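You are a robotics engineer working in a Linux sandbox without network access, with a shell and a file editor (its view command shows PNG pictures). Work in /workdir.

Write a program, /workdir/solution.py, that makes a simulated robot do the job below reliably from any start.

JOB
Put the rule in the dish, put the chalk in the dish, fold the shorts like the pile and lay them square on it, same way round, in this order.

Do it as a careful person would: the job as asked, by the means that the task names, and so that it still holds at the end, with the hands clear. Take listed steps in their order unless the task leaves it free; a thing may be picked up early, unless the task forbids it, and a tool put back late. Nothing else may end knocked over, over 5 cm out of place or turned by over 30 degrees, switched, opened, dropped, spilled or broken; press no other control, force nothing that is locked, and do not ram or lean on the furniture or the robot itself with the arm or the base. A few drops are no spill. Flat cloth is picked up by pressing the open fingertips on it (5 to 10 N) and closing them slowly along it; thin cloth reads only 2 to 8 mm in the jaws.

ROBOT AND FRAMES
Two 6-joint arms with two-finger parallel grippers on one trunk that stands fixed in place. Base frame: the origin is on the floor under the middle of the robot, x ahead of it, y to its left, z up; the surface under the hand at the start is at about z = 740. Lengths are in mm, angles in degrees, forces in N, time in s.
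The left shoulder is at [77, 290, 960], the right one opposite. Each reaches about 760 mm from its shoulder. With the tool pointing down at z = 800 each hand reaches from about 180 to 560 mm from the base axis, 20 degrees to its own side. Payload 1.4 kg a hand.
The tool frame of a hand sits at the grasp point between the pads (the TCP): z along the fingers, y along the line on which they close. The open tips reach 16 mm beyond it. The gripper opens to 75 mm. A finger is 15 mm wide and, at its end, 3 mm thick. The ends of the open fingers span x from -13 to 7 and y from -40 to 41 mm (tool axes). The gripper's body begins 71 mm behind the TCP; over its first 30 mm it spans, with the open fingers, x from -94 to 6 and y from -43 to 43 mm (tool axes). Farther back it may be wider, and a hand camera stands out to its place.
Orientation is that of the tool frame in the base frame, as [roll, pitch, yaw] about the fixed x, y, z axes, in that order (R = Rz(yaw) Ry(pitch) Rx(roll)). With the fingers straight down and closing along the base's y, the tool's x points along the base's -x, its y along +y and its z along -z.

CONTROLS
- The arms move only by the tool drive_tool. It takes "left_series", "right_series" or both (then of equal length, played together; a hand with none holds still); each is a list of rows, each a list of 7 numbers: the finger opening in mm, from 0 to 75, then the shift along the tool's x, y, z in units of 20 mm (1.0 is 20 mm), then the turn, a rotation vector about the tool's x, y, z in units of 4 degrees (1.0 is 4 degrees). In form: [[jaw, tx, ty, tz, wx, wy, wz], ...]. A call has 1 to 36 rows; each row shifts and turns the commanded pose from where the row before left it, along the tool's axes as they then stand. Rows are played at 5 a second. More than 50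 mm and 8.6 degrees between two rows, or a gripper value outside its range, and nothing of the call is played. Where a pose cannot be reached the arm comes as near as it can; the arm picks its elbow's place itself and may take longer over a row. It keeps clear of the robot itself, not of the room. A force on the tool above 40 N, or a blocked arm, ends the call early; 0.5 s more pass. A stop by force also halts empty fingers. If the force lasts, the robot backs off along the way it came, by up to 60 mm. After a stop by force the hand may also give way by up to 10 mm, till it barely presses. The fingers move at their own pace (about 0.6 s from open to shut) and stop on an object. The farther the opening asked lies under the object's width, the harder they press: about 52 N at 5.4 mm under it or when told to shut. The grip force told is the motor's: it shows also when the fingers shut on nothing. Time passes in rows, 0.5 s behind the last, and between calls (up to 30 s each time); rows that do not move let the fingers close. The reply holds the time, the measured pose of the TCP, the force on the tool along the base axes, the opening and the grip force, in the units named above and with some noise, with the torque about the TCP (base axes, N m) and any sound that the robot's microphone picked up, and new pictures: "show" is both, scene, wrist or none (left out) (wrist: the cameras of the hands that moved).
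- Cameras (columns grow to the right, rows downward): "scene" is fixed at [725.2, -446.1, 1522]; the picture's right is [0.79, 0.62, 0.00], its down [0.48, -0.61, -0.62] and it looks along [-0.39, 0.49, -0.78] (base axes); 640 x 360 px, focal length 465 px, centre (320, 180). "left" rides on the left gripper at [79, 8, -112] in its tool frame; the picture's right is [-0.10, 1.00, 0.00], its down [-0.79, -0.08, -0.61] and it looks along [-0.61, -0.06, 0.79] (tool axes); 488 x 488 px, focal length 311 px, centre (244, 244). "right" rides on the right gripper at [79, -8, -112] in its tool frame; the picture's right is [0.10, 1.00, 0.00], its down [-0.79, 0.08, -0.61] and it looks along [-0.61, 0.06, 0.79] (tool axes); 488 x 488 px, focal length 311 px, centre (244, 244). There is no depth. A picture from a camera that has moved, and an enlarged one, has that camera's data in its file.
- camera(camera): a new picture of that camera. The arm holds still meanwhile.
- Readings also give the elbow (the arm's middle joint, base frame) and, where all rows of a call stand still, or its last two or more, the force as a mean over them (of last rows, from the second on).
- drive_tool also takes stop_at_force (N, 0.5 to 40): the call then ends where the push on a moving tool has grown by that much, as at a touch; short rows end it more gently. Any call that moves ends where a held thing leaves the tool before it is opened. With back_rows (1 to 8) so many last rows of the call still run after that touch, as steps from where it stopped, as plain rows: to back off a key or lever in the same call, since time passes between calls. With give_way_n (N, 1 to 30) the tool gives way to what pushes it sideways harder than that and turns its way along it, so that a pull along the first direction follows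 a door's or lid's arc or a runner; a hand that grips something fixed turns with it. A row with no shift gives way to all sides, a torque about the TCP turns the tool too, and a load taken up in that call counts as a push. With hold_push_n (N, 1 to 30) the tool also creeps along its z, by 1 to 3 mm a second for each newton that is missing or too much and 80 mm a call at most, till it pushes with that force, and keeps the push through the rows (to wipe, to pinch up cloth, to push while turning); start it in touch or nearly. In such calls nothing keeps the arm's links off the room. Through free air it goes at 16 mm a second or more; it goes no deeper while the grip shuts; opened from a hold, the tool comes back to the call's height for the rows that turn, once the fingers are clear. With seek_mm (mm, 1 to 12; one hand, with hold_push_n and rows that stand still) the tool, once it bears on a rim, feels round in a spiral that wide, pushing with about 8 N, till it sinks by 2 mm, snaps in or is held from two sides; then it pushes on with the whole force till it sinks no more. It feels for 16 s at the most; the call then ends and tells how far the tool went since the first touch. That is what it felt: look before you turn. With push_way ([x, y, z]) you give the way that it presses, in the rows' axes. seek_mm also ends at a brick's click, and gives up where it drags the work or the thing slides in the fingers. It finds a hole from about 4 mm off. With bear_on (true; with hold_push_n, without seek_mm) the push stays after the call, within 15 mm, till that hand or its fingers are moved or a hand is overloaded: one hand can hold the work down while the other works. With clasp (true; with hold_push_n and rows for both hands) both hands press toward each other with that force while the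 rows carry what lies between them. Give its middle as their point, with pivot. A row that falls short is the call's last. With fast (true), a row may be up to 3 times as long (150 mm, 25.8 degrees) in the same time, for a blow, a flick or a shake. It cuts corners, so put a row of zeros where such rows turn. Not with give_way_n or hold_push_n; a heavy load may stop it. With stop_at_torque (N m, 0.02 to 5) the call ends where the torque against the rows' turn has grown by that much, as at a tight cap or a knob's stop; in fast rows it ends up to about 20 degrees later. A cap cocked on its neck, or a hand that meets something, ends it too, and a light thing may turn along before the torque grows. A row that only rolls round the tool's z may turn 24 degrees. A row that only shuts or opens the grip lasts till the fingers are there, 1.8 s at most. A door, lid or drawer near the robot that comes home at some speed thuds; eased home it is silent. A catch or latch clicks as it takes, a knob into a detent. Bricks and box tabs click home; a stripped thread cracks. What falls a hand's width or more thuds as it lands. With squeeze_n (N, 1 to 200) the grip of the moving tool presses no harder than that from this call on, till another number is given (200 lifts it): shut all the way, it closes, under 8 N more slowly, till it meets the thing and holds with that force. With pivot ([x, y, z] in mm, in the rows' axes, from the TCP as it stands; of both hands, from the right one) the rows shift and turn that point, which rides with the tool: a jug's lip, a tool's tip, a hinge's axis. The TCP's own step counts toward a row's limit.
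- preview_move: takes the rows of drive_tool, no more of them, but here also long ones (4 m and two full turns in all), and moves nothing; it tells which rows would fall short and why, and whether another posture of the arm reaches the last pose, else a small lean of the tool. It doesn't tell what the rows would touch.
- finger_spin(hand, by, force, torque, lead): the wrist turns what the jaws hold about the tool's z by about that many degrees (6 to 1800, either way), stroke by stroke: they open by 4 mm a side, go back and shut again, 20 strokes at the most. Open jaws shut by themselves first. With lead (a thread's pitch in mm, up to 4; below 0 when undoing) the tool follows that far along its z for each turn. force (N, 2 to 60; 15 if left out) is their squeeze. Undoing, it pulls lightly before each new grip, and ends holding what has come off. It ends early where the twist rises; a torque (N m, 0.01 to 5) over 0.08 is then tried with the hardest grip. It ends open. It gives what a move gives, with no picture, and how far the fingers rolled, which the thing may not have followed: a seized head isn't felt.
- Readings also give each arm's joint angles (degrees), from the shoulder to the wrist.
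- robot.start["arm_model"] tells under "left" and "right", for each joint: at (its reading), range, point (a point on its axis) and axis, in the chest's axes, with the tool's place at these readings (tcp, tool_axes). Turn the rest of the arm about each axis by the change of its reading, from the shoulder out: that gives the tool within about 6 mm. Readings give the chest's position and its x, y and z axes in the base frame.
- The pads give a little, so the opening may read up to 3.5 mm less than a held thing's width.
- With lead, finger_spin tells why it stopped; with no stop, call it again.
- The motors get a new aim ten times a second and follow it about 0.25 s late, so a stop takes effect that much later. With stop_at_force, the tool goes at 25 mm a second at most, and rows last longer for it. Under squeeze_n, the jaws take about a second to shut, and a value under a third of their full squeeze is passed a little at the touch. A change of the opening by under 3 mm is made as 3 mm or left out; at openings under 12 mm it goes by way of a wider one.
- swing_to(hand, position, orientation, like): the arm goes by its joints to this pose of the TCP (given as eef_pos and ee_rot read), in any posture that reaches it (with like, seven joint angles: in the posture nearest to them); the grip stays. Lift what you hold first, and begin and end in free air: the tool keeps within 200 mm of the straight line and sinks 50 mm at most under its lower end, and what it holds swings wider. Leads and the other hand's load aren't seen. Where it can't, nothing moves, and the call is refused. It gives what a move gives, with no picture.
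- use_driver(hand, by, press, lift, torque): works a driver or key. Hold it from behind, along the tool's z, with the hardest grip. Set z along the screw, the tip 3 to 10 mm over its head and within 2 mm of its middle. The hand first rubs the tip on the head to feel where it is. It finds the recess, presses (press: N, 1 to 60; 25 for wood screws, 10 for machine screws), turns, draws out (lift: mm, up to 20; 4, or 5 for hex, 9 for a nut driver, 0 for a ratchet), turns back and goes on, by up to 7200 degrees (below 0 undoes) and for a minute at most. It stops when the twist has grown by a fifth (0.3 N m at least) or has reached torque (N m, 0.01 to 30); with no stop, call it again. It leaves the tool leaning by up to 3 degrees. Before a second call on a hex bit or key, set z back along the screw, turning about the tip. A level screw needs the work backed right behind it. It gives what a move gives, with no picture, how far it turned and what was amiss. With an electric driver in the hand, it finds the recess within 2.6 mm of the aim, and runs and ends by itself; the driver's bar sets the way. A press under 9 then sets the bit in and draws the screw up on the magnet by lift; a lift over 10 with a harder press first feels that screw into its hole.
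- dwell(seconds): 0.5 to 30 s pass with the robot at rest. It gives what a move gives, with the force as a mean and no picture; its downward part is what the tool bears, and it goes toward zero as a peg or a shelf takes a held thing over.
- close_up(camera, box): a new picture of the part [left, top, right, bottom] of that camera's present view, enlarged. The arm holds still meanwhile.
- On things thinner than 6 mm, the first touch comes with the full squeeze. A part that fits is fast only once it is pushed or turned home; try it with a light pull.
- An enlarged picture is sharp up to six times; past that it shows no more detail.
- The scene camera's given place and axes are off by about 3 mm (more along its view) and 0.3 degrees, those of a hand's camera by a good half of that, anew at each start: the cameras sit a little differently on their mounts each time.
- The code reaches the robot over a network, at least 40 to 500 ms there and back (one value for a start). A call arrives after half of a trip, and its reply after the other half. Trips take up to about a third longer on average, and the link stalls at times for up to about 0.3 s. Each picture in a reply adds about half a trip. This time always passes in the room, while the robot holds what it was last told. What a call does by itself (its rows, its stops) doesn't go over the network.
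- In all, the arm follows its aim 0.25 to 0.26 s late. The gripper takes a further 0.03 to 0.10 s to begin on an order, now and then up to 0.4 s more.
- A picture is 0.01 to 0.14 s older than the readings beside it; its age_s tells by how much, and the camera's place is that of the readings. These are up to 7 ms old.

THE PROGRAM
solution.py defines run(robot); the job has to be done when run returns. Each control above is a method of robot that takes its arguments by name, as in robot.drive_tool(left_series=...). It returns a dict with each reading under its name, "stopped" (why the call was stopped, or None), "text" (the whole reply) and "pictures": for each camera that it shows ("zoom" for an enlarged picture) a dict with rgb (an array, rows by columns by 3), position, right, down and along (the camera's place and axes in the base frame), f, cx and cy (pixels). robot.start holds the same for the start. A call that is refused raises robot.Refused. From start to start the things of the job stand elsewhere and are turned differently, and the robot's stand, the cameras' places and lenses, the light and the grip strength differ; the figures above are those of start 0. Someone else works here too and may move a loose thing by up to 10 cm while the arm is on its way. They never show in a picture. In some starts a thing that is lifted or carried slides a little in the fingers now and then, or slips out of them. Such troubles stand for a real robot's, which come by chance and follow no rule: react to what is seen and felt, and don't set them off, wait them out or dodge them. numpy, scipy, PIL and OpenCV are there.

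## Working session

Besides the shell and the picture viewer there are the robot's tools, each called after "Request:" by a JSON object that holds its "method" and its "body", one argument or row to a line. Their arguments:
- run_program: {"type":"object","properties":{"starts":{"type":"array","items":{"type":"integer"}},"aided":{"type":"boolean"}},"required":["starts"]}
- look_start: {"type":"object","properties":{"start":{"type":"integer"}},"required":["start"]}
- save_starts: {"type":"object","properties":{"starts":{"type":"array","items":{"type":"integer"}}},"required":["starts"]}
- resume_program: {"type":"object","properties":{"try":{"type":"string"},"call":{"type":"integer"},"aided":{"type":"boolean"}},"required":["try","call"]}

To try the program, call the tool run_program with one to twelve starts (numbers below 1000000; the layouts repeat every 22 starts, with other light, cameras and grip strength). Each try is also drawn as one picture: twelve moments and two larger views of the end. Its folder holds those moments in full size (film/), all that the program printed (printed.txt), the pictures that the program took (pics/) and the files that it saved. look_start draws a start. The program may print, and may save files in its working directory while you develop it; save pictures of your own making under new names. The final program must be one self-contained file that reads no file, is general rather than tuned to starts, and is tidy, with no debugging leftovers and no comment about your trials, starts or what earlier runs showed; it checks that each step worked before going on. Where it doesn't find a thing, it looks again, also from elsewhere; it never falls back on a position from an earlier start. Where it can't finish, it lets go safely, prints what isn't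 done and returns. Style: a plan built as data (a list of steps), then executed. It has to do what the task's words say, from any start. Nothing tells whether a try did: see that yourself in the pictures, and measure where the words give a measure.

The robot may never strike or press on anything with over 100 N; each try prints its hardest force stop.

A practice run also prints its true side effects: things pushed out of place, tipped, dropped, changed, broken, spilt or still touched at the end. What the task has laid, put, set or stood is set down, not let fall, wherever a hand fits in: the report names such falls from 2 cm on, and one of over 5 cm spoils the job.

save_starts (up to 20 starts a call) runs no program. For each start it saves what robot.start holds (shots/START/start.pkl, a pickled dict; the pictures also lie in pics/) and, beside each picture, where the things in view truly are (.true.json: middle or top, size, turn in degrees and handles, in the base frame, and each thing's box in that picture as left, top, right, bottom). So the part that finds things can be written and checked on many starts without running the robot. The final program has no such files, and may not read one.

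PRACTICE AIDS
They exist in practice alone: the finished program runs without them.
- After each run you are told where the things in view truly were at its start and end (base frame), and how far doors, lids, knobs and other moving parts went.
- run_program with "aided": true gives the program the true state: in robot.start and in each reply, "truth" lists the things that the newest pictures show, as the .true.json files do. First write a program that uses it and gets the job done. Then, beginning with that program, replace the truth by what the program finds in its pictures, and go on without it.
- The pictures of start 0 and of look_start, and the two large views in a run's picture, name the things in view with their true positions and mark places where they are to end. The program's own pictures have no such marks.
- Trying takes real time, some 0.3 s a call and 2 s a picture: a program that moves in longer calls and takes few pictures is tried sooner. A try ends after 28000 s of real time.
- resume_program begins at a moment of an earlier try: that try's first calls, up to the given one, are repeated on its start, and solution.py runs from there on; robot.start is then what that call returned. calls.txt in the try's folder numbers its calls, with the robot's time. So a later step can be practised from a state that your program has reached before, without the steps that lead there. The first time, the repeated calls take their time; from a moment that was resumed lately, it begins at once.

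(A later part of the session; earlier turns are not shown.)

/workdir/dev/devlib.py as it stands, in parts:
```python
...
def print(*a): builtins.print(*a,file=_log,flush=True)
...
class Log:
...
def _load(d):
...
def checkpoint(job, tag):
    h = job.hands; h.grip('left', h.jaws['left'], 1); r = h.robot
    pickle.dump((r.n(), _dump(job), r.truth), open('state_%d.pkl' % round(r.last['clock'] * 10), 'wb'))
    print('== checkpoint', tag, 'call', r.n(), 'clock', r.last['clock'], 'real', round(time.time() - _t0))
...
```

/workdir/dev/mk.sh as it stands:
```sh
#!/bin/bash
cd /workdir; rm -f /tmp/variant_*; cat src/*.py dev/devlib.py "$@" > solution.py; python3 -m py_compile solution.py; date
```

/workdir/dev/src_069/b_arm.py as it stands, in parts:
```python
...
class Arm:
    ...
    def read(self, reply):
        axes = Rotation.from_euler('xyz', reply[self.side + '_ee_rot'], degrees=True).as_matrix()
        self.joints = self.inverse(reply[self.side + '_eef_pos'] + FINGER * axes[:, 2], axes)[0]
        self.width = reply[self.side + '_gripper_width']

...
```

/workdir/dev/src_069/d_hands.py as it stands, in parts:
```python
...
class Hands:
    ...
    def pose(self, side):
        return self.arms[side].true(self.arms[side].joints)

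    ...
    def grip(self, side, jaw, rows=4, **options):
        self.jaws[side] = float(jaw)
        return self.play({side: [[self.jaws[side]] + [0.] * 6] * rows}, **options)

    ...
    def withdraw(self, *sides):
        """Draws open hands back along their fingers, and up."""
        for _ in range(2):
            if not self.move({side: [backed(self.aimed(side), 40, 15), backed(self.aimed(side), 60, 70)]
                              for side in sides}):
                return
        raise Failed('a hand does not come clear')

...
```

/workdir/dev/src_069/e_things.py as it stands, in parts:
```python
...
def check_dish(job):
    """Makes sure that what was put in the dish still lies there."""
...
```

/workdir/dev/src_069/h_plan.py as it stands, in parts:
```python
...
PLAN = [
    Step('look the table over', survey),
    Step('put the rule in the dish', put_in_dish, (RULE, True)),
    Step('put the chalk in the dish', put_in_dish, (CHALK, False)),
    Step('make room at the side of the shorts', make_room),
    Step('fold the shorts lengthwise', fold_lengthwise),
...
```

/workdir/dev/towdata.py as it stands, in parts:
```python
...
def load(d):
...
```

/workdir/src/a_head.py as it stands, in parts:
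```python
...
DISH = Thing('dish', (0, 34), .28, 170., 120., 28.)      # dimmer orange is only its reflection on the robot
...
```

View /workdir/runs/070_start418/film.png

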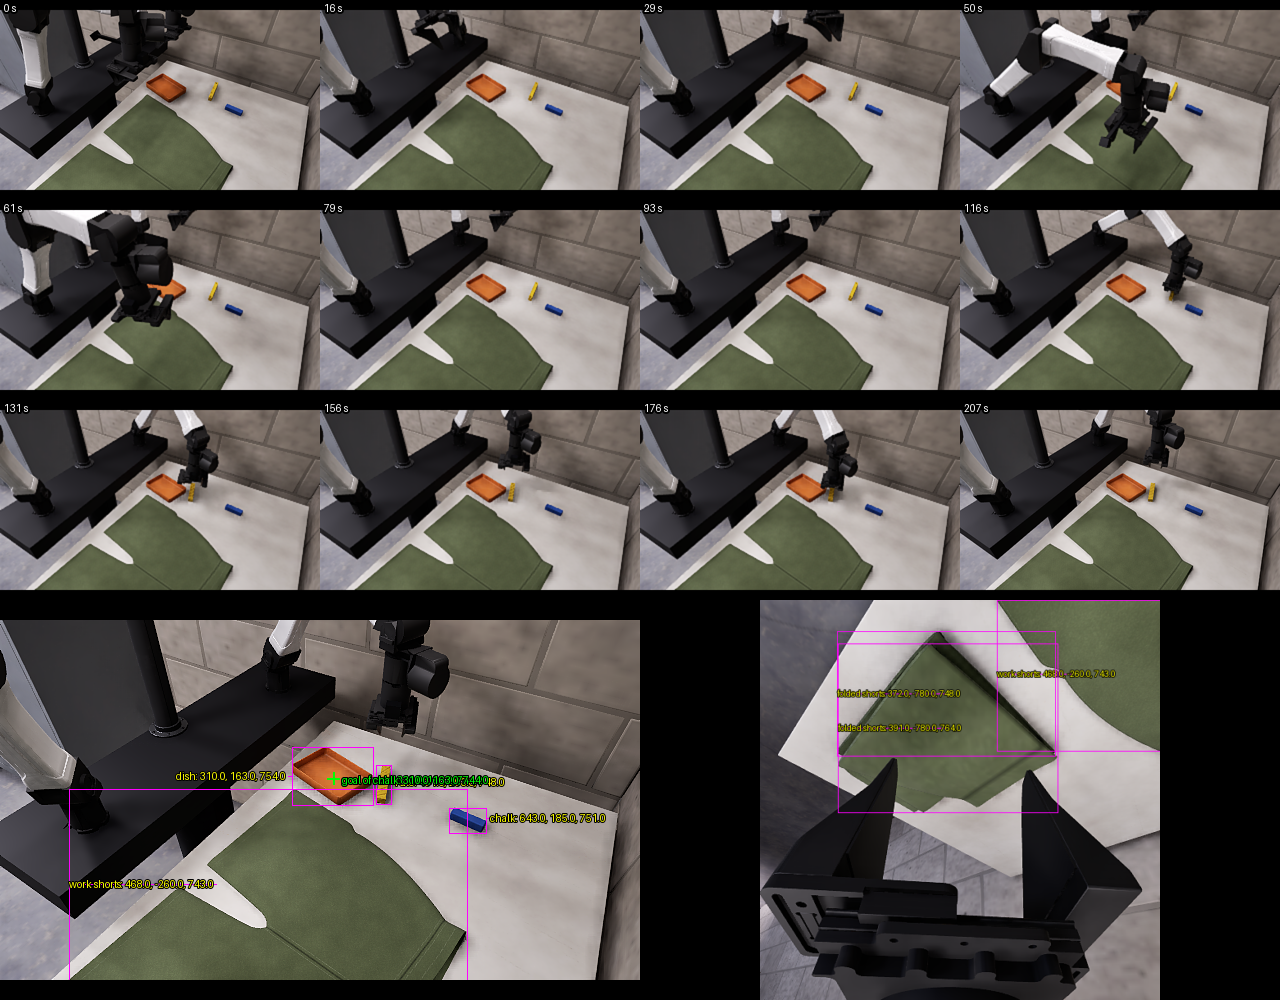

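```bash
cd /workdir && python3 - <<'E'
import cv2,numpy as np
T=[]
for n in ('064','067','071','082','086','093','096','138'):
    im=cv2.resize(cv2.imread(f'runs/070_start418/pics/{n}_left.png'),(400,400),interpolation=cv2.INTER_AREA); cv2.putText(im,n,(3,14),0,.5,(0,255,255),1); T.append(im)
cv2.imwrite('view/s.png',np.vstack([np.hstack(T[:4]),np.hstack(T[4:])]))
E
cat runs/070_start418/pics/086_left.json; sed -n 50,56p runs/070_start418/calls.txt
```

```text
{"position": [408.3, 281.0, 918.1], "right": [0.9656, 0.2599, -0.0001], "down": [0.2079, -0.7721, 0.6004], "along": [0.156, -0.5798, -0.7997], "f": 310.6, "cx": 244.0, "cy": 244.0, "age_s": 0.034}50 97.5 s camera
51 101.3 s drive_tool
52 101.5 s camera
53 107.5 s drive_tool
54 109.3 s drive_tool
55 109.5 s camera
56 111.2 s drive_tool
```

View /workdir/view/s.png

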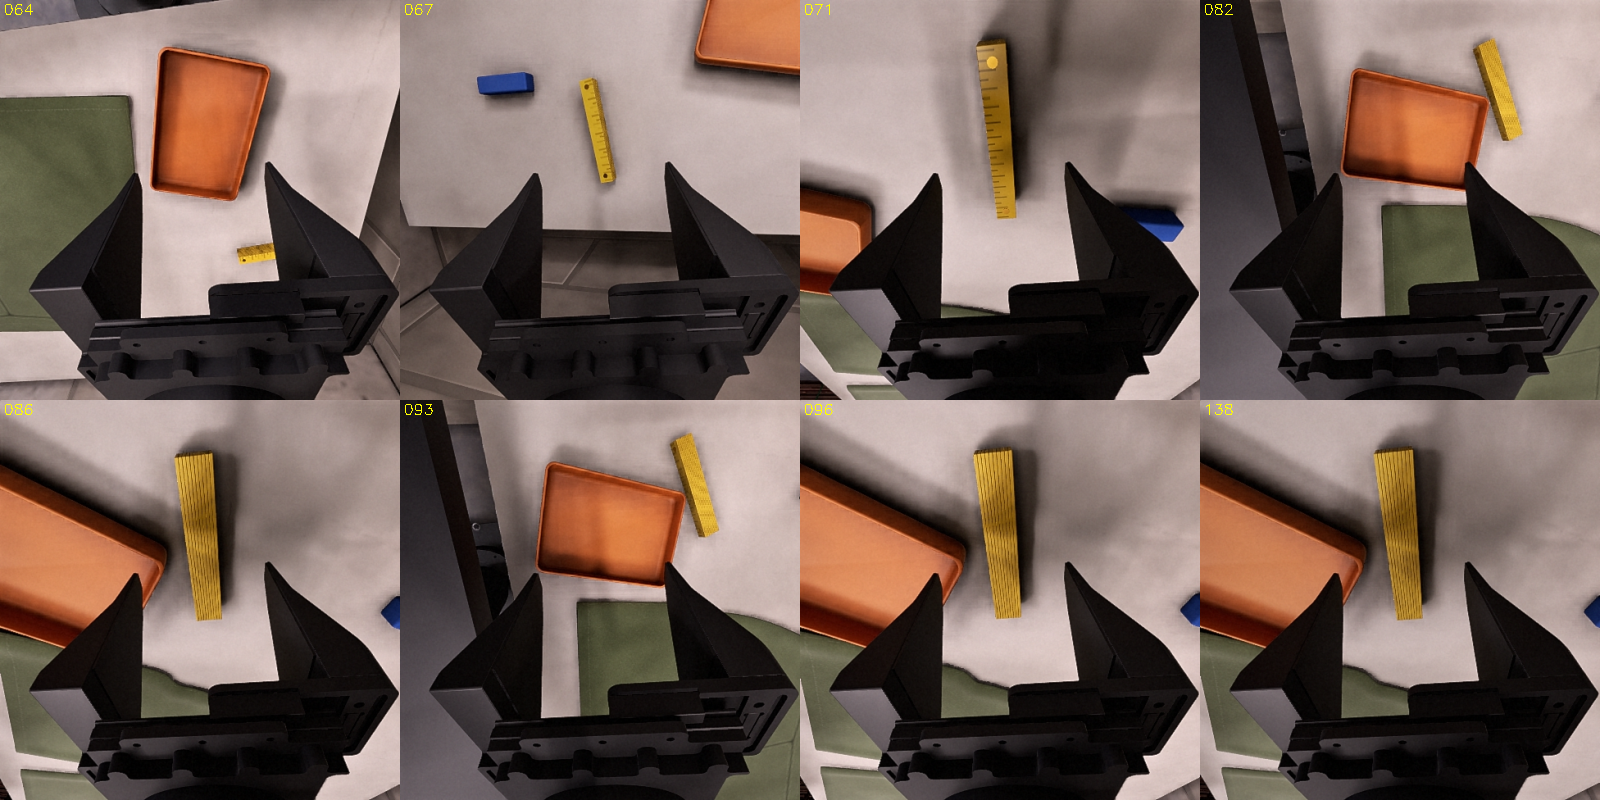

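```bash
cd /workdir && grep -h "! call" runs/0[3-6]*/my.txt | sed 's/call [0-9]*//; s/[0-9.]\+/N/g' | cut -c1-140 | sort | uniq -c | sort -rn | head -20; grep -l "left the\|slipp\|leaves" runs/*/my.txt | tr '\n' ' '; ls runs | wc -l; cat src/b_arm.py
```

```text
     67   !  None ['right hand out of reach, approached as far as the arm can: row N (row N: the arm would meet the other arm; short by N mm and N d
     49   !  None ["left hand out of reach, approached as far as the arm can: row N (row N: the arm would meet the robot's body; short by N mm and N
     25   !  None ["right hand out of reach, approached as far as the arm can: row N (row N: the arm would meet the robot's body; short by N mm and 
     12   !  None ['left hand out of reach, approached as far as the arm can: row N (row N: the arm would meet the other arm; short by N mm and N de
      6   !  stopped in row N (left hand): the held thing left the tool; the commanded pose is now the measured one []
      5   !  None ['left hand out of reach, approached as far as the arm can: row N (row N: the arm is stretched; short by N mm and N degrees)']
      4   !  stopped in row N (right hand): the force on the tool passed its limit at N N (the readings are from after the stop); the commanded pose
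      4   !  stopped in row N (left hand): the force on the tool passed its limit at N N (the readings are from after the stop); the commanded pose 
      4   !  None ['right hand out of reach, approached as far as the arm can: row N (row N: the arm is stretched; short by N mm and N degrees)']
      3   !  None ["right hand out of reach, approached as far as the arm can: row N (row N: the arm can't take that pose from this posture; short b
      3   !  None ["left hand out of reach, approached as far as the arm can: row N (row N: the arm can't take that pose from this posture; short by
      2   !  stopped in row N (left hand): the arm was blocked (arm near the other arm); the commanded pose is now the measured one []
      1   !  stopped in row N (right hand): the arm was blocked (forearm on the other arm); the commanded pose is now the measured one ['left hand o
      1   !  stopped in row N (left hand): the arm was blocked (arm near the other arm); the commanded pose is now the measured one ['left hand out 
      1   !  None ['right hand out of reach, approached as far as the arm can: row N (row N: joint N at its end (N is at the shoulder); short by N m
runs/016_start39/my.txt runs/023_start46/my.txt runs/036_start12/my.txt runs/040_start46/my.txt runs/040_start9/my.txt runs/049_start2/my.txt runs/050_start17/my.txt runs/054_start19/my.txt runs/067_start447/my.txt 336
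# ---------------------------------------------------------------- arms

class Arm:
    """Kinematics and state of one arm.

    Its error is what the readings leave out: a shift and turn of its foot, an offset of each
    joint, and a shift and turn of its camera. The joints also sag under the hand's weight.
    """

    spread = np.r_[7, 4, 2, np.radians([.4, 1.2, .6, .1, 1.2, .3, 2, 1.7, 2]), [1.5] * 3, np.radians([.2] * 3)]
    jitter = np.r_[[.8] * 3, np.radians([.12] * 3)]
    softness = np.radians([0, .23, -.32, .96, .79, 1.74]) / 300      # per mm of lever
    camera, gaze = np.array([79., 0., -128.]), np.array([-.39, 0., .92])      # from the tips, tool axes
    hull = np.array([[106, y, -138] for y in (-25, 25)] + [[-44, y, -216] for y in (-45, 45)]
                    + [[x, y, -87] for x in (-94, 6) for y in (-43, 43)], float)

    def __init__(self, start, side):
        model = start['arm_model'][side]
        real = norm(model['axis']) > .5
        chest = UP * round(start['chest position'][2])
        axis = np.array(model['axis'])[real]
        axis /= norm(axis)[:, None]
        point = np.array(model['point'])[real] + chest
        self.side, self.error = side, np.zeros(18)
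        self.limits = np.radians(model['range'])[real]
        self.foot, self.screws = free_screws(point[0]), np.c_[axis, np.cross(point, axis)]
        self.home_joints = np.radians(model['at'])[real]
        self.home_axes = Rotation.from_matrix(np.transpose(model['tool_axes'])).as_matrix()
        self.home_tip = model['tcp'] + chest + FINGER * self.home_axes[:, 2]

        wrist = point[5] + axis[5] * (axis[5] @ (point[4] - point[5]))
        self.wrist = self.home_axes.T @ (wrist - self.home_tip)
        self.base, self.knots = point[0, :2], point[1:4]
        self.shoulder = norm(point[1, :2] - self.base), point[1, 2]
        self.links = norm(np.diff([point[1], point[2], point[3], wrist], axis=0))
        fingers = self.home_axes[:, 2]
        self.senses = np.sign([axis[0, 2], 1, 1, 1, axis[4] @ np.cross(fingers, axis[1]), axis[5] @ fingers])
        self.zeros = np.zeros(6)
        self.zeros = self.home_joints - self.inverse(self.home_tip, self.home_axes)[0]
        self.read(start)
        self.command = self.joints

    def read(self, reply):
        axes = Rotation.from_euler('xyz', reply[self.side + '_ee_rot'], degrees=True).as_matrix()
        self.joints = self.inverse(reply[self.side + '_eef_pos'] + FINGER * axes[:, 2], axes)[0]
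        self.width = reply[self.side + '_gripper_width']

    def forward(self, joints):
        turn, shift, _ = chain(self.screws, joints - self.home_joints)
        return turn @ self.home_tip + shift, turn @ self.home_axes

    def inverse(self, tip, axes):
        """Joint angles for (stacked) poses, and how many mm of stretch the arm has left."""
        wrist = tip + axes @ self.wrist
        swivel = np.arctan2(wrist[..., 1] - self.base[1], wrist[..., 0] - self.base[0])
        out = np.stack([np.cos(swivel), np.sin(swivel), 0 * swivel], -1)
        fingers = axes[..., 2]
        pitch = np.arctan2((fingers * out).sum(-1), -fingers[..., 2])
        swing = np.arcsin(np.clip((fingers * np.cross(UP, out)).sum(-1), -1, 1))
        hinge = out * np.cos(pitch)[..., None] + UP * np.sin(pitch)[..., None]
        roll = np.arctan2((axes[..., 1] * hinge).sum(-1), -(axes[..., 0] * hinge).sum(-1))
        upper, fore, hand = self.links
        ahead = norm(wrist[..., :2] - self.base) - self.shoulder[0] - hand * np.sin(pitch)
        above = wrist[..., 2] - self.shoulder[1] + hand * np.cos(pitch)
        span = np.hypot(ahead, above)
        elbow = np.arccos(np.clip((span ** 2 - upper ** 2 - fore ** 2) / (2 * upper * fore), -1, 1))
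        lean = np.arctan2(ahead, above) - np.arctan2(fore * np.sin(elbow), upper + fore * np.cos(elbow))
        joints = np.stack([swivel, lean, elbow, np.pi - pitch - lean - elbow, swing, roll], -1)
        return wrap(joints * self.senses + self.zeros, 2 * np.pi), upper + fore - span

    def solve(self, tip, axes):
        """The readings at which the hand truly has this pose, and the room (mm or degrees) to a limit."""
        turn, shift, _ = chain(self.foot, self.error[:6])
        joints, stretch = self.inverse((tip - shift) @ turn, turn.T @ axes)
        joints = joints - self.error[6:12]
        room = np.degrees(np.minimum(joints - self.limits[:, 0], self.limits[:, 1] - joints))
        return joints, np.minimum(room.min(-1), stretch)

    def sag(self, joints):
        turn, shift, screws = chain(self.screws, joints - self.home_joints)
        return -self.softness * (np.cross(screws[:, :3], turn @ self.home_tip + shift) + screws[:, 3:])[:, 2]

    def true(self, joints):
        """The pose that the hand truly has at these readings."""
        turn, shift, _ = chain(self.foot, self.error[:6])
        tip, axes = self.forward(joints + self.error[6:12] + self.sag(joints))
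        return Pose(turn @ tip + shift, turn @ axes, None)

    def rebase(self, shift):
        """Notes that the commanded pose lies elsewhere than was thought."""
        tip, axes = self.forward(self.command)
        self.command = self.inverse(tip + shift, axes)[0]

    def camera_chain(self, place):
        """The screws through which the error moves the camera as it now stands, and their sag."""
        turn, _, screws = chain(self.screws, self.joints - self.home_joints)
        axes = (turn @ self.home_axes).T
        mount = np.block([[np.zeros((3, 3)), axes], [axes, np.cross(place, axes)]])
        return np.r_[self.foot, screws, mount], np.r_[np.zeros(6), self.sag(self.joints), np.zeros(6)]

    def lean(self, tip, yaw, pitch=0., roll=0., level=1., room=8., floor=TABLE + 18):
        """The pitch and roll nearest to the given ones with which the hand gets to tip, or None.

        level is how much more the roll counts than the pitch; the hand's body stays above floor.
        """
        pitches, rolls = (grid.ravel() for grid in np.meshgrid(pitch + np.arange(-60, 61, 2.),
                                                               roll + np.arange(-60, 61, 2.)))
        axes = tool_axes(yaw, pitches, rolls)
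        x, _, z = (tip + self.hull @ axes.transpose(0, 2, 1)).T
        fits = (self.solve(tip, axes)[1] > room) & (z > np.where(x < PLATE[0], PLATE[1], floor)).all(0)
        strain = np.maximum(25 - self.inverse(tip, axes)[1], 0)      # a straight arm misreads its forces
        best = np.where(fits, (pitches - pitch) ** 2 + level * (rolls - roll) ** 2 + strain ** 2 / 2, np.inf).argmin()
        return (pitches[best], rolls[best]) if fits.any() else None

    def reach(self, tip, yaw, pitch=0., roll=0., jaw=None, short=0, **terms):
        """A pose at tip that leans as nearly as asked. If need be, it stays short of tip by up to that much."""
        inward = raised(Frame(self.base, heading(self.base - tip[:2])).u, 0)
        for by in range(0, short + 1, 5):
            lean = self.lean(tip + by * inward, yaw, pitch, roll, **terms)
            if lean:
                return Pose(tip + by * inward, tool_axes(yaw, *lean), jaw)
        raise Failed(f'the {self.side} hand cannot reach {tip.round()}')

    def aim(self, target, place, other):
        """A pose in free air, clear of the other arm, whose camera looks at target from near place, or None."""
        yaws, pitches, rolls, scales = (grid.ravel() for grid in np.meshgrid(
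            np.arange(-180, 180, 10.), np.arange(-45, 46, 7.5), np.arange(-45, 46, 7.5), [.8, 1., 1.25, 1.6]))
        axes = tool_axes(yaws, pitches, rolls)
        cameras = target - axes @ self.gaze * (norm(place - target) * scales)[:, None]
        tips = cameras - axes @ self.camera
        joints, room = self.solve(tips, axes)
        parts = np.stack([tips, cameras, tips + axes @ self.wrist])
        free = ((room > 12) & (parts[..., 2] > TABLE + 120).all(0) & (parts[..., 0] > PLATE[0] + 30).all(0)
                & (cKDTree(other.balls()[:, :3]).query(parts)[0] > 170).all(0))
        best = np.where(free, norm(cameras - place) + 12 * norm(joints - self.joints), np.inf).argmin()
        return Pose(tips[best], axes[best], 75.) if free.any() else None

    def balls(self):
        """Spheres (x, y, z, radius) that roughly cover the arm as it now stands."""
        knots = [turn @ point + shift for count, point in enumerate(self.knots, 1)
                 for turn, shift, _ in [chain(self.screws[:count], self.joints - self.home_joints)]]
        tip, axes = self.forward(self.joints)
        knots += [tip + axes @ self.wrist, tip + axes @ [-44, 0, -150]]
        limbs = raised(np.linspace(knots[:-1], knots[1:], 9).reshape(-1, 3), 48.)
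        back = np.tile(np.linspace(0, 110, 16), 2)
        radii, signs = 5 + .2 * back, np.repeat([1, -1], 16)
        fingers = np.c_[-.08 * back, signs * (self.width / 2 + radii - 4), -back, radii]
        hand = np.r_[fingers, [[-12, y, -105, 30] for y in range(-45, 46, 15)]]
        return np.r_[limbs, np.c_[tip + hand[:, :3] @ axes.T, hand[:, 3]]]

    def between(self, first, last, count, by_joints):
        """The joint readings along a way in count equal parts, both ends included."""
        parts = np.linspace(0, 1, count + 1)[:, None]
        if by_joints:
            way = self.solve(*first[:2])[0] * (1 - parts) + self.solve(*last[:2])[0] * parts
        else:
            turn = Rotation.from_matrix(first.axes.T @ last.axes).as_rotvec()
            axes = first.axes @ Rotation.from_rotvec(turn * parts).as_matrix()
            way = self.solve(first.tip * (1 - parts) + last.tip * parts, axes)[0]
        way = way - self.sag(way[0]) * (1 - parts) - self.sag(way[-1]) * parts
        return np.clip(way, self.limits[:, 0] + .02, self.limits[:, 1] - .02)

    def steps(self, way):
        """The shifts (mm) and turns (degrees) of the TCP, in its own axes, along joint readings."""
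        tips, axes = map(np.array, zip(*map(self.forward, way)))
        shifts = np.einsum('nji,nj->ni', axes[:-1], np.diff(tips - FINGER * axes[..., 2], axis=0))
        return shifts, Rotation.from_matrix(axes[:-1].transpose(0, 2, 1) @ axes[1:]).as_rotvec(degrees=True)

    def count(self, first, last, step, by_joints):
        """How many rows of at most step mm a way takes."""
        shifts, turns = self.steps(self.between(first, last, 12, by_joints))
        return int(12 * max(norm(shifts).max() / step, norm(turns).max() / 7)) + 1
```

```bash
cd /workdir && cat > dev/e41.py <<'E'
def tru(job):
    T = job.hands.robot.truth
    return ' | '.join('%s %s yaw %s tilt %s' % (k, np.round(T[k]['centre']).astype(int).tolist(), T[k]['yaw'], T[k].get('tilt')) for k in ('rule', 'chalk', 'dish') if k in T)
_pick_up = pick_up
def pick_up(job, thing, *a):
    print('pick', job.hands.robot.n(), thing.name, job.places[thing], 'dish', job.places[DISH], '||', tru(job))
    r = _pick_up(job, thing, *a); print('   ->', r, 'width', job.hands.arms['left'].width, 'tip', job.hands.pose('left').tip); return r
_lower = lower_into_dish
def lower_into_dish(job, thing, side, hold):
    _lower(job, thing, side, hold); print('   lowered', job.hands.robot.n(), 'tip', job.hands.pose('left').tip, 'width', job.hands.arms['left'].width, tru(job))
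def body(job):
    for k in range(getattr(job, 'done', 0), 3):
        step = PLAN[k]; step.action(job, *step.arguments); job.done = k + 1; checkpoint(job, step.action.__name__)
    check_dish(job); print('END', tru(job))
E
dev/mk.sh dev/e41.py; for r in 016_start39 023_start46 036_start12 040_start46 040_start9 049_start2 050_start17 054_start19 067_start447; do echo $r; grep -A2 "left the\|slipp" runs/$r/my.txt | cut -c1-150; done
```

```text
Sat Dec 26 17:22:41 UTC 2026
016_start39
  ! ['stopped in row 2 (right hand): the held thing left the tool; the commanded pose is now the measured one']
RESULT right e 12.5 moved 26.7 shut 5.4 7.3 lifted 0.0 40.0
TRY left -100 0.0 -20 22 40.0 sync
023_start46
  ! ['stopped in row 2 (left hand): the held thing left the tool; the commanded pose is now the measured one']
shut 67.8 [439.5, -63.0, 764.2] [178.9, 21.1, 88.1] [-0.9, 2.8, 6.0] w 46.4 2.1 stop
shut 67.8 [419.0, -258.9, 761.4] [178.5, 21.1, 88.1] [0.3, -1.4, 6.3] w 47.6 0.1 stop
036_start12
  ! call 155 stopped in row 4 (left hand): the held thing left the tool; the commanded pose is now the measured one []
S1 result hem [18. 43.] waist [ -3. -14.] z [745. 741. 742. 758.] top 785.0
fold_lengthwise F(461.8 -38.8 -0.1) None
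040_start46
  ! call 80 stopped in row 8 (left hand): the held thing left the tool; the commanded pose is now the measured one []
put_in_dish F(415.8 -258.4 -5.1) None
== checkpoint put_in_dish call 102 clock 191.0 real 142
040_start9
    raise Failed('the cloth has slipped out of the fingers')
<run_path>.Failed: the cloth has slipped out of the fingers

049_start2
  ! call 82 stopped in row 7 (left hand): the held thing left the tool; the commanded pose is now the measured one []
put_in_dish F(419.5 -255.4 -4.7) None
== checkpoint put_in_dish call 104 clock 177.4 real 123
050_start17
  ! call 79 stopped in row 3 (left hand): the held thing left the tool; the commanded pose is now the measured one []
put_in_dish F(362.9 -310.3 -5.3) None
== checkpoint put_in_dish call 101 clock 173.2 real 169
054_start19
  ! call 92 stopped in row 3 (left hand): the held thing left the tool; the commanded pose is now the measured one []
put_in_dish F(371.9 -306.5 -5.0) None
== checkpoint put_in_dish call 127 clock 204.3 real 151
067_start447
  ! call 81 stopped in row 1 (left hand): the held thing left the tool; the commanded pose is now the measured one []
put_in_dish F(365.8 -306.8 -4.8) None
== checkpoint put_in_dish call 105 clock 204.8 real 153
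```

Request:
{"method": "run_program", "body": {
  "starts": [418],
  "aided": true
}}

```text
start 418: the program ran to its end; ended at 184 s after 95 calls; force stops 0; side effects: none; picture: runs/071_start418/film.png
truly, at the start (base frame, mm): rule middle [520.0, 260.0, 751.0], turned 97.0 degrees; crew dish top [311.0, 161.0, 744.0], turned -105.0 degrees; chalk middle [643.0, 185.0, 751.0], turned -4.0 degrees; work shorts middle [468.0, -260.0, 743.0], its own corners (two of the hem, then the upper outer ends) [[259.0, 77.0, 746.0], [203.0, -555.0, 746.0], [691.0, -479.0, 747.0], [725.0, -87.0, 751.0]], the middle of its top edge [709.0, -281.0, 742.0], 100% lying open; dish middle [311.0, 161.0, 754.0], turned -105.0 degrees
truly, at the end (base frame, mm): rule middle [300.0, 141.0, 755.0], turned 164.0 degrees; crew dish top [311.0, 161.0, 744.0], turned -105.0 degrees; chalk middle [319.0, 185.0, 755.0], turned -16.0 degrees; work shorts middle [468.0, -260.0, 743.0], its own corners (two of the hem, then the upper outer ends) [[259.0, 77.0, 746.0], [203.0, -555.0, 746.0], [691.0, -479.0, 747.0], [725.0, -87.0, 751.0]], the middle of its top edge [709.0, -281.0, 742.0], 100% lying open; dish middle [311.0, 161.0, 754.0], turned -105.0 degrees; folded shorts middle [391.0, -780.0, 764.0], turned -86.0 degrees; folded shorts middle [372.0, -780.0, 748.0], turned -88.0 degrees
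```

```bash
cd /workdir && cat runs/071_start418/my.txt | cut -c1-200; cat > dev/e42.py <<'E'
def make_job(robot):
    import glob
    n, d, truth = pickle.load(open(sorted(glob.glob('/workdir/runs/071_start418/state_*.pkl'), key=lambda f: int(f.split('_')[-1][:-4]))[0], 'rb')); job = _load(d)
    job.hands.robot = Log(robot, 60); job.hands.robot.truth = {**truth, **job.hands.robot.truth}
    for a in job.hands.arms.values(): a.read(robot.start); a.command = a.joints
    print(robot.start['text'][:600]); _job[0] = job; job.hands.jaws['left'] = 0.; print('tip', job.hands.pose('left').tip)
    job.hands.grip('left', 28); job.hands.withdraw('left'); return job
E
dev/mk.sh dev/e41.py dev/e42.py; grep -B12 -A3 "slipped" runs/040_start9/my.txt | cut -c1-170 | head -40
```

```text
== checkpoint survey call 49 clock 98.8 real 180
pick 53 rule F(518.5 258.6 -83.4) dish F(306.1 162.2 -15.4) || rule [520, 260, 751] yaw 97.0 tilt 0 | chalk [643, 185, 751] yaw -4.0 tilt 0 | dish [311, 161, 754] yaw -105.0 tilt 0
   -> Hold(pitch=np.float64(0.0), along=np.float64(0.0)) width 15.2 tip [520.1 260.2 785.5]
   lowered 63 tip [299.4 140.  764.8] width 15.2 rule [302, 140, 766] yaw 164.0 tilt 1 | chalk [643, 185, 751] yaw -4.0 tilt 0 | dish [311, 161, 754] yaw -105.0 tilt 0
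== checkpoint put_in_dish call 70 clock 139.9 real 257
pick 74 chalk F(641.0 183.1 -4.9) dish F(306.7 162.2 -15.5) || rule [300, 141, 755] yaw 164.0 tilt 0 | chalk [643, 185, 751] yaw -4.0 tilt 0 | dish [311, 161, 754] yaw -105.0 tilt 0
   -> Hold(pitch=np.float64(26.0), along=np.float64(0.0)) width 21.6 tip [640.2 187.6 784.8]
   lowered 86 tip [311.7 186.9 753.3] width 22.0 rule [300, 141, 755] yaw 164.0 tilt 0 | chalk [318, 186, 759] yaw -16.0 tilt 6 | dish [311, 161, 754] yaw -105.0 tilt 0
== checkpoint put_in_dish call 92 clock 180.2 real 323
END rule [300, 141, 755] yaw 164.0 tilt 0 | chalk [319, 185, 755] yaw -16.0 tilt 0 | dish [311, 161, 754] yaw -105.0 tilt 0
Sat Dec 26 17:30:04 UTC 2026
  ! call 212 stopped in row 1 (right hand): the force on the tool passed its limit at 40 N (the readings are from after the stop); the commanded pose is now the measured 
Traceback (most recent call last):
  File "solution.py", line 1255, in run
    try: body(job)
         ~~~~^^^^^
  File "solution.py", line 1313, in body
    step.action(job, *step.arguments); job.done = k + 1
    ~~~~~~~~~~~^^^^^^^^^^^^^^^^^^^^^^
  File "solution.py", line 1131, in lay_on_pile
    carry(hands, stations, 22.)
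    ~~~~~^^^^^^^^^^^^^^^^^^^^^^
  File "solution.py", line 852, in carry
    raise Failed('the cloth has slipped out of the fingers')
<run_path>.Failed: the cloth has slipped out of the fingers
```

Request:
{"method": "resume_program", "body": {
  "try": "runs/070_start418",
  "call": 60,
  "aided": true
}}

```text
start 418: the program ran to its end; ended at 220 s after 65 calls; force stops 0; side effects: rule was let fall 5 cm into its place; picture: runs/072_start418/film.png
truly, at the start (base frame, mm): rule middle [520.0, 260.0, 751.0], turned 97.0 degrees; crew dish top [311.0, 161.0, 744.0], turned -105.0 degrees; chalk middle [643.0, 185.0, 751.0], turned -4.0 degrees; work shorts middle [468.0, -260.0, 743.0], its own corners (two of the hem, then the upper outer ends) [[259.0, 77.0, 746.0], [203.0, -555.0, 746.0], [691.0, -479.0, 747.0], [725.0, -87.0, 751.0]], the middle of its top edge [709.0, -281.0, 742.0], 100% lying open; dish middle [311.0, 161.0, 754.0], turned -105.0 degrees
truly, at the end (base frame, mm): rule middle [431.0, 203.0, 748.0], turned 109.0 degrees; crew dish top [310.0, 163.0, 744.0], turned -105.0 degrees; chalk middle [643.0, 185.0, 751.0], turned -4.0 degrees; work shorts middle [468.0, -260.0, 743.0], its own corners (two of the hem, then the upper outer ends) [[259.0, 77.0, 746.0], [203.0, -555.0, 746.0], [691.0, -479.0, 747.0], [725.0, -87.0, 751.0]], the middle of its top edge [709.0, -281.0, 742.0], 100% lying open; dish middle [310.0, 163.0, 754.0], turned -105.0 degrees; folded shorts middle [391.0, -780.0, 764.0], turned -86.0 degrees; folded shorts middle [372.0, -780.0, 748.0], turned -88.0 degrees
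```

```bash
cd /workdir && cut -c1-250 runs/072_start418/my.txt | head -40; python3 - <<'E'
import pickle,numpy as np
L=pickle.load(open('/workdir/runs/072_start418/log.pkl','rb'))
for i,(n,k,r) in enumerate(L[:22]):
    if n=='drive_tool': print(60+i,len(list(k.values())[0]),{a:b for a,b in k.items() if 'series' not in a},r['left_ft_force'],r['left_gripper_width'],r['stopped'],np.round(r['true_tips']['left'],0).tolist() if 'true_tips' in r else '')
E
```

```text
clock: 120.2
left_eef_pos: [410.6, 189.5, 813.4]
left_ee_rot: [-179.7, -0.7, 131.4]
left_ft_force: [1.0, -0.7, -0.9]
left_moment: [0.02, 0.0, 0.09]
left_gripper_width: 0.0
left_grasp_force: 40.3
left_joint angles: [20.8, 38.4, 0.0, 92.1, 50.2, 90.1, -27.9]
left_elbow: [232.0, 235.1, 1167.0]
right_eef_pos: [269.5, -598.5, 1008.1]
right_ee_rot: [-178.9, 13.3, 131.8]
right_ft_force: [-0.6, -0.2, 0.0]
right_moment: [-0.01, 0.0, 0.01]
right_gripper_width: 75.0
right_grasp_force: 0.0
right_joint angles: [-54.3, 18.3, 0.0, 76.0, 72.3, 89.7, -6.0]
right_elbow: [120.1, -384.0, 1211.2]
left joints allow
tip [409.4 189.6 796.6]
pick 64 rule F(426.6 204.9 -70.6) dish F(307.8 162.7 -15.2) || rule [431, 203, 748] yaw 109.0 tilt 90 | chalk [643, 185, 751] yaw -4.0 tilt 0 | dish [311, 161, 754] yaw -105.0 tilt 0
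  ! call 69 stopped in row 3 (left hand): the force on the tool changed by as much as was asked; the commanded pose now lies on the row's line, as far along as the tool got []
   -> None width 43.8 tip [427.6 208.6 766.4]
pick 73 rule F(426.6 205.1 -70.7) dish F(308.5 162.9 -15.3) || rule [431, 203, 748] yaw 109.0 tilt 90 | chalk [643, 185, 751] yaw -4.0 tilt 0 | dish [310, 161, 754] yaw -105.0 tilt 0
  ! call 78 stopped in row 3 (left hand): the force on the tool changed by as much as was asked; the commanded pose now lies on the row's line, as far along as the tool got []
   -> None width 43.6 tip [427.  207.1 766.3]
pick 82 rule F(426.8 205.1 -70.5) dish F(307.5 163.5 -15.3) || rule [431, 203, 748] yaw 109.0 tilt 90 | chalk [643, 185, 751] yaw -4.0 tilt 0 | dish [310, 162, 754] yaw -105.0 tilt 0
  ! call 87 stopped in row 3 (left hand): the force on the tool changed by as much as was asked; the commanded pose now lies on the row's line, as far along as the tool got []
   -> None width 43.6 tip [426.8 204.7 766.6]
pick 91 rule F(426.8 205.3 -70.3) dish F(307.4 163.9 -15.3) || rule [431, 203, 748] yaw 109.0 tilt 90 | chalk [643, 185, 751] yaw -4.0 tilt 0 | dish [310, 162, 754] yaw -105.0 tilt 0
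  ! call 96 stopped in row 3 (left hand): the force on the tool changed by as much as was asked; the commanded pose now lies on the row's line, as far along as the tool got []
   -> None width 45.5 tip [426.7 206.5 766.4]
pick 100 rule F(426.6 204.8 -70.7) dish F(307.1 163.8 -15.3) || rule [431, 203, 748] yaw 109.0 tilt 90 | chalk [643, 185, 751] yaw -4.0 tilt 0 | dish [310, 162, 754] yaw -105.0 tilt 0
  ! call 105 stopped in row 3 (left hand): the force on the tool changed by as much as was asked; the commanded pose now lies on the row's line, as far along as the tool got []
   -> None width 44.4 tip [426.9 206.1 766.6]
pick 109 rule F(426.9 205.7 -70.5) dish F(308.0 164.5 -15.2) || rule [431, 203, 748] yaw 109.0 tilt 90 | chalk [643, 185, 751] yaw -4.0 tilt 0 | dish [310, 163, 754] yaw -105.0 tilt 0
  ! call 114 stopped in row 3 (left hand): the force on the tool changed by as much as was asked; the commanded pose now lies on the row's line, as far along as the tool got []
   -> None width 44.4 tip [428.8 207.2 766.4]
pick 118 rule F(426.8 205.1 -70.5) dish F(307.7 164.2 -15.4) || rule [431, 203, 748] yaw 109.0 tilt 90 | chalk [643, 185, 751] yaw -4.0 tilt 0 | dish [310, 163, 754] yaw -105.0 tilt 0
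  ! call 123 stopped in row 3 (left hand): the force on the tool changed by as much as was asked; the commanded pose now lies on the row's line, as far along as the tool got []
   -> None width 44.4 tip [427.3 205.4 766.4]
61 4 {} [1.1, 0.0, 0.0] 27.9 None [[409.0, 189.0, 796.0], [409.0, 190.0, 797.0]]
62 5 {} [1.7, 0.1, -1.8] 27.9 None [[413.0, 189.0, 922.0], [410.0, 190.0, 927.0]]
63 7 {} [1.2, -3.3, -0.1] 74.8 None [[255.0, 141.0, 923.0], [259.0, 139.0, 924.0]]
65 7 {} [-5.2, 2.2, -0.8] 74.8 None [[426.0, 207.0, 868.0], [427.0, 205.0, 866.0]]
66 5 {} [-0.4, 0.4, 1.3] 74.8 None [[427.0, 206.0, 788.0], [427.0, 205.0, 786.0]]
68 4 {} [0.9, -1.2, 0.9] 43.8 None [[428.0, 208.0, 771.0], [428.0, 207.0, 770.0]]
69 3 {'stop_at_force': 25} [-0.6, 0.4, 5.7] 43.8 stopped in row 3 (left hand): the force on the tool changed by as much as was asked; the commanded pose now lies on the row's line, as far along as the tool got [[428.0, 209.0, 766.0], [428.0, 209.0, 766.0]]
70 4 {} [4.1, -2.6, 4.8] 43.6 None [[428.0, 209.0, 767.0], [428.0, 209.0, 766.0]]
71 5 {} [0.3, -0.3, -2.0] 43.8 None [[432.0, 205.0, 893.0], [428.0, 208.0, 896.0]]
72 7 {} [0.6, -4.1, 1.1] 74.8 None [[254.0, 141.0, 921.0], [258.0, 142.0, 924.0]]
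74 7 {} [-4.5, 0.7, -0.8] 74.8 None [[424.0, 207.0, 870.0], [427.0, 205.0, 866.0]]
75 5 {} [-1.5, -0.2, 2.5] 74.8 None [[428.0, 204.0, 788.0], [427.0, 205.0, 786.0]]
77 4 {} [-1.9, -0.1, 1.3] 43.8 None [[428.0, 206.0, 770.0], [428.0, 206.0, 770.0]]
78 3 {'stop_at_force': 25} [-0.5, -0.2, 5.2] 43.6 stopped in row 3 (left hand): the force on the tool changed by as much as was asked; the commanded pose now lies on the row's line, as far along as the tool got [[427.0, 207.0, 766.0], [427.0, 207.0, 766.0]]
79 4 {} [3.5, -2.6, 5.4] 43.6 None [[427.0, 207.0, 767.0], [427.0, 207.0, 766.0]]
80 5 {} [0.4, -0.4, -2.3] 43.8 None [[430.0, 205.0, 889.0], [427.0, 207.0, 896.0]]
81 7 {} [2.0, -4.1, -0.1] 74.8 None [[258.0, 138.0, 918.0], [259.0, 142.0, 924.0]]
```

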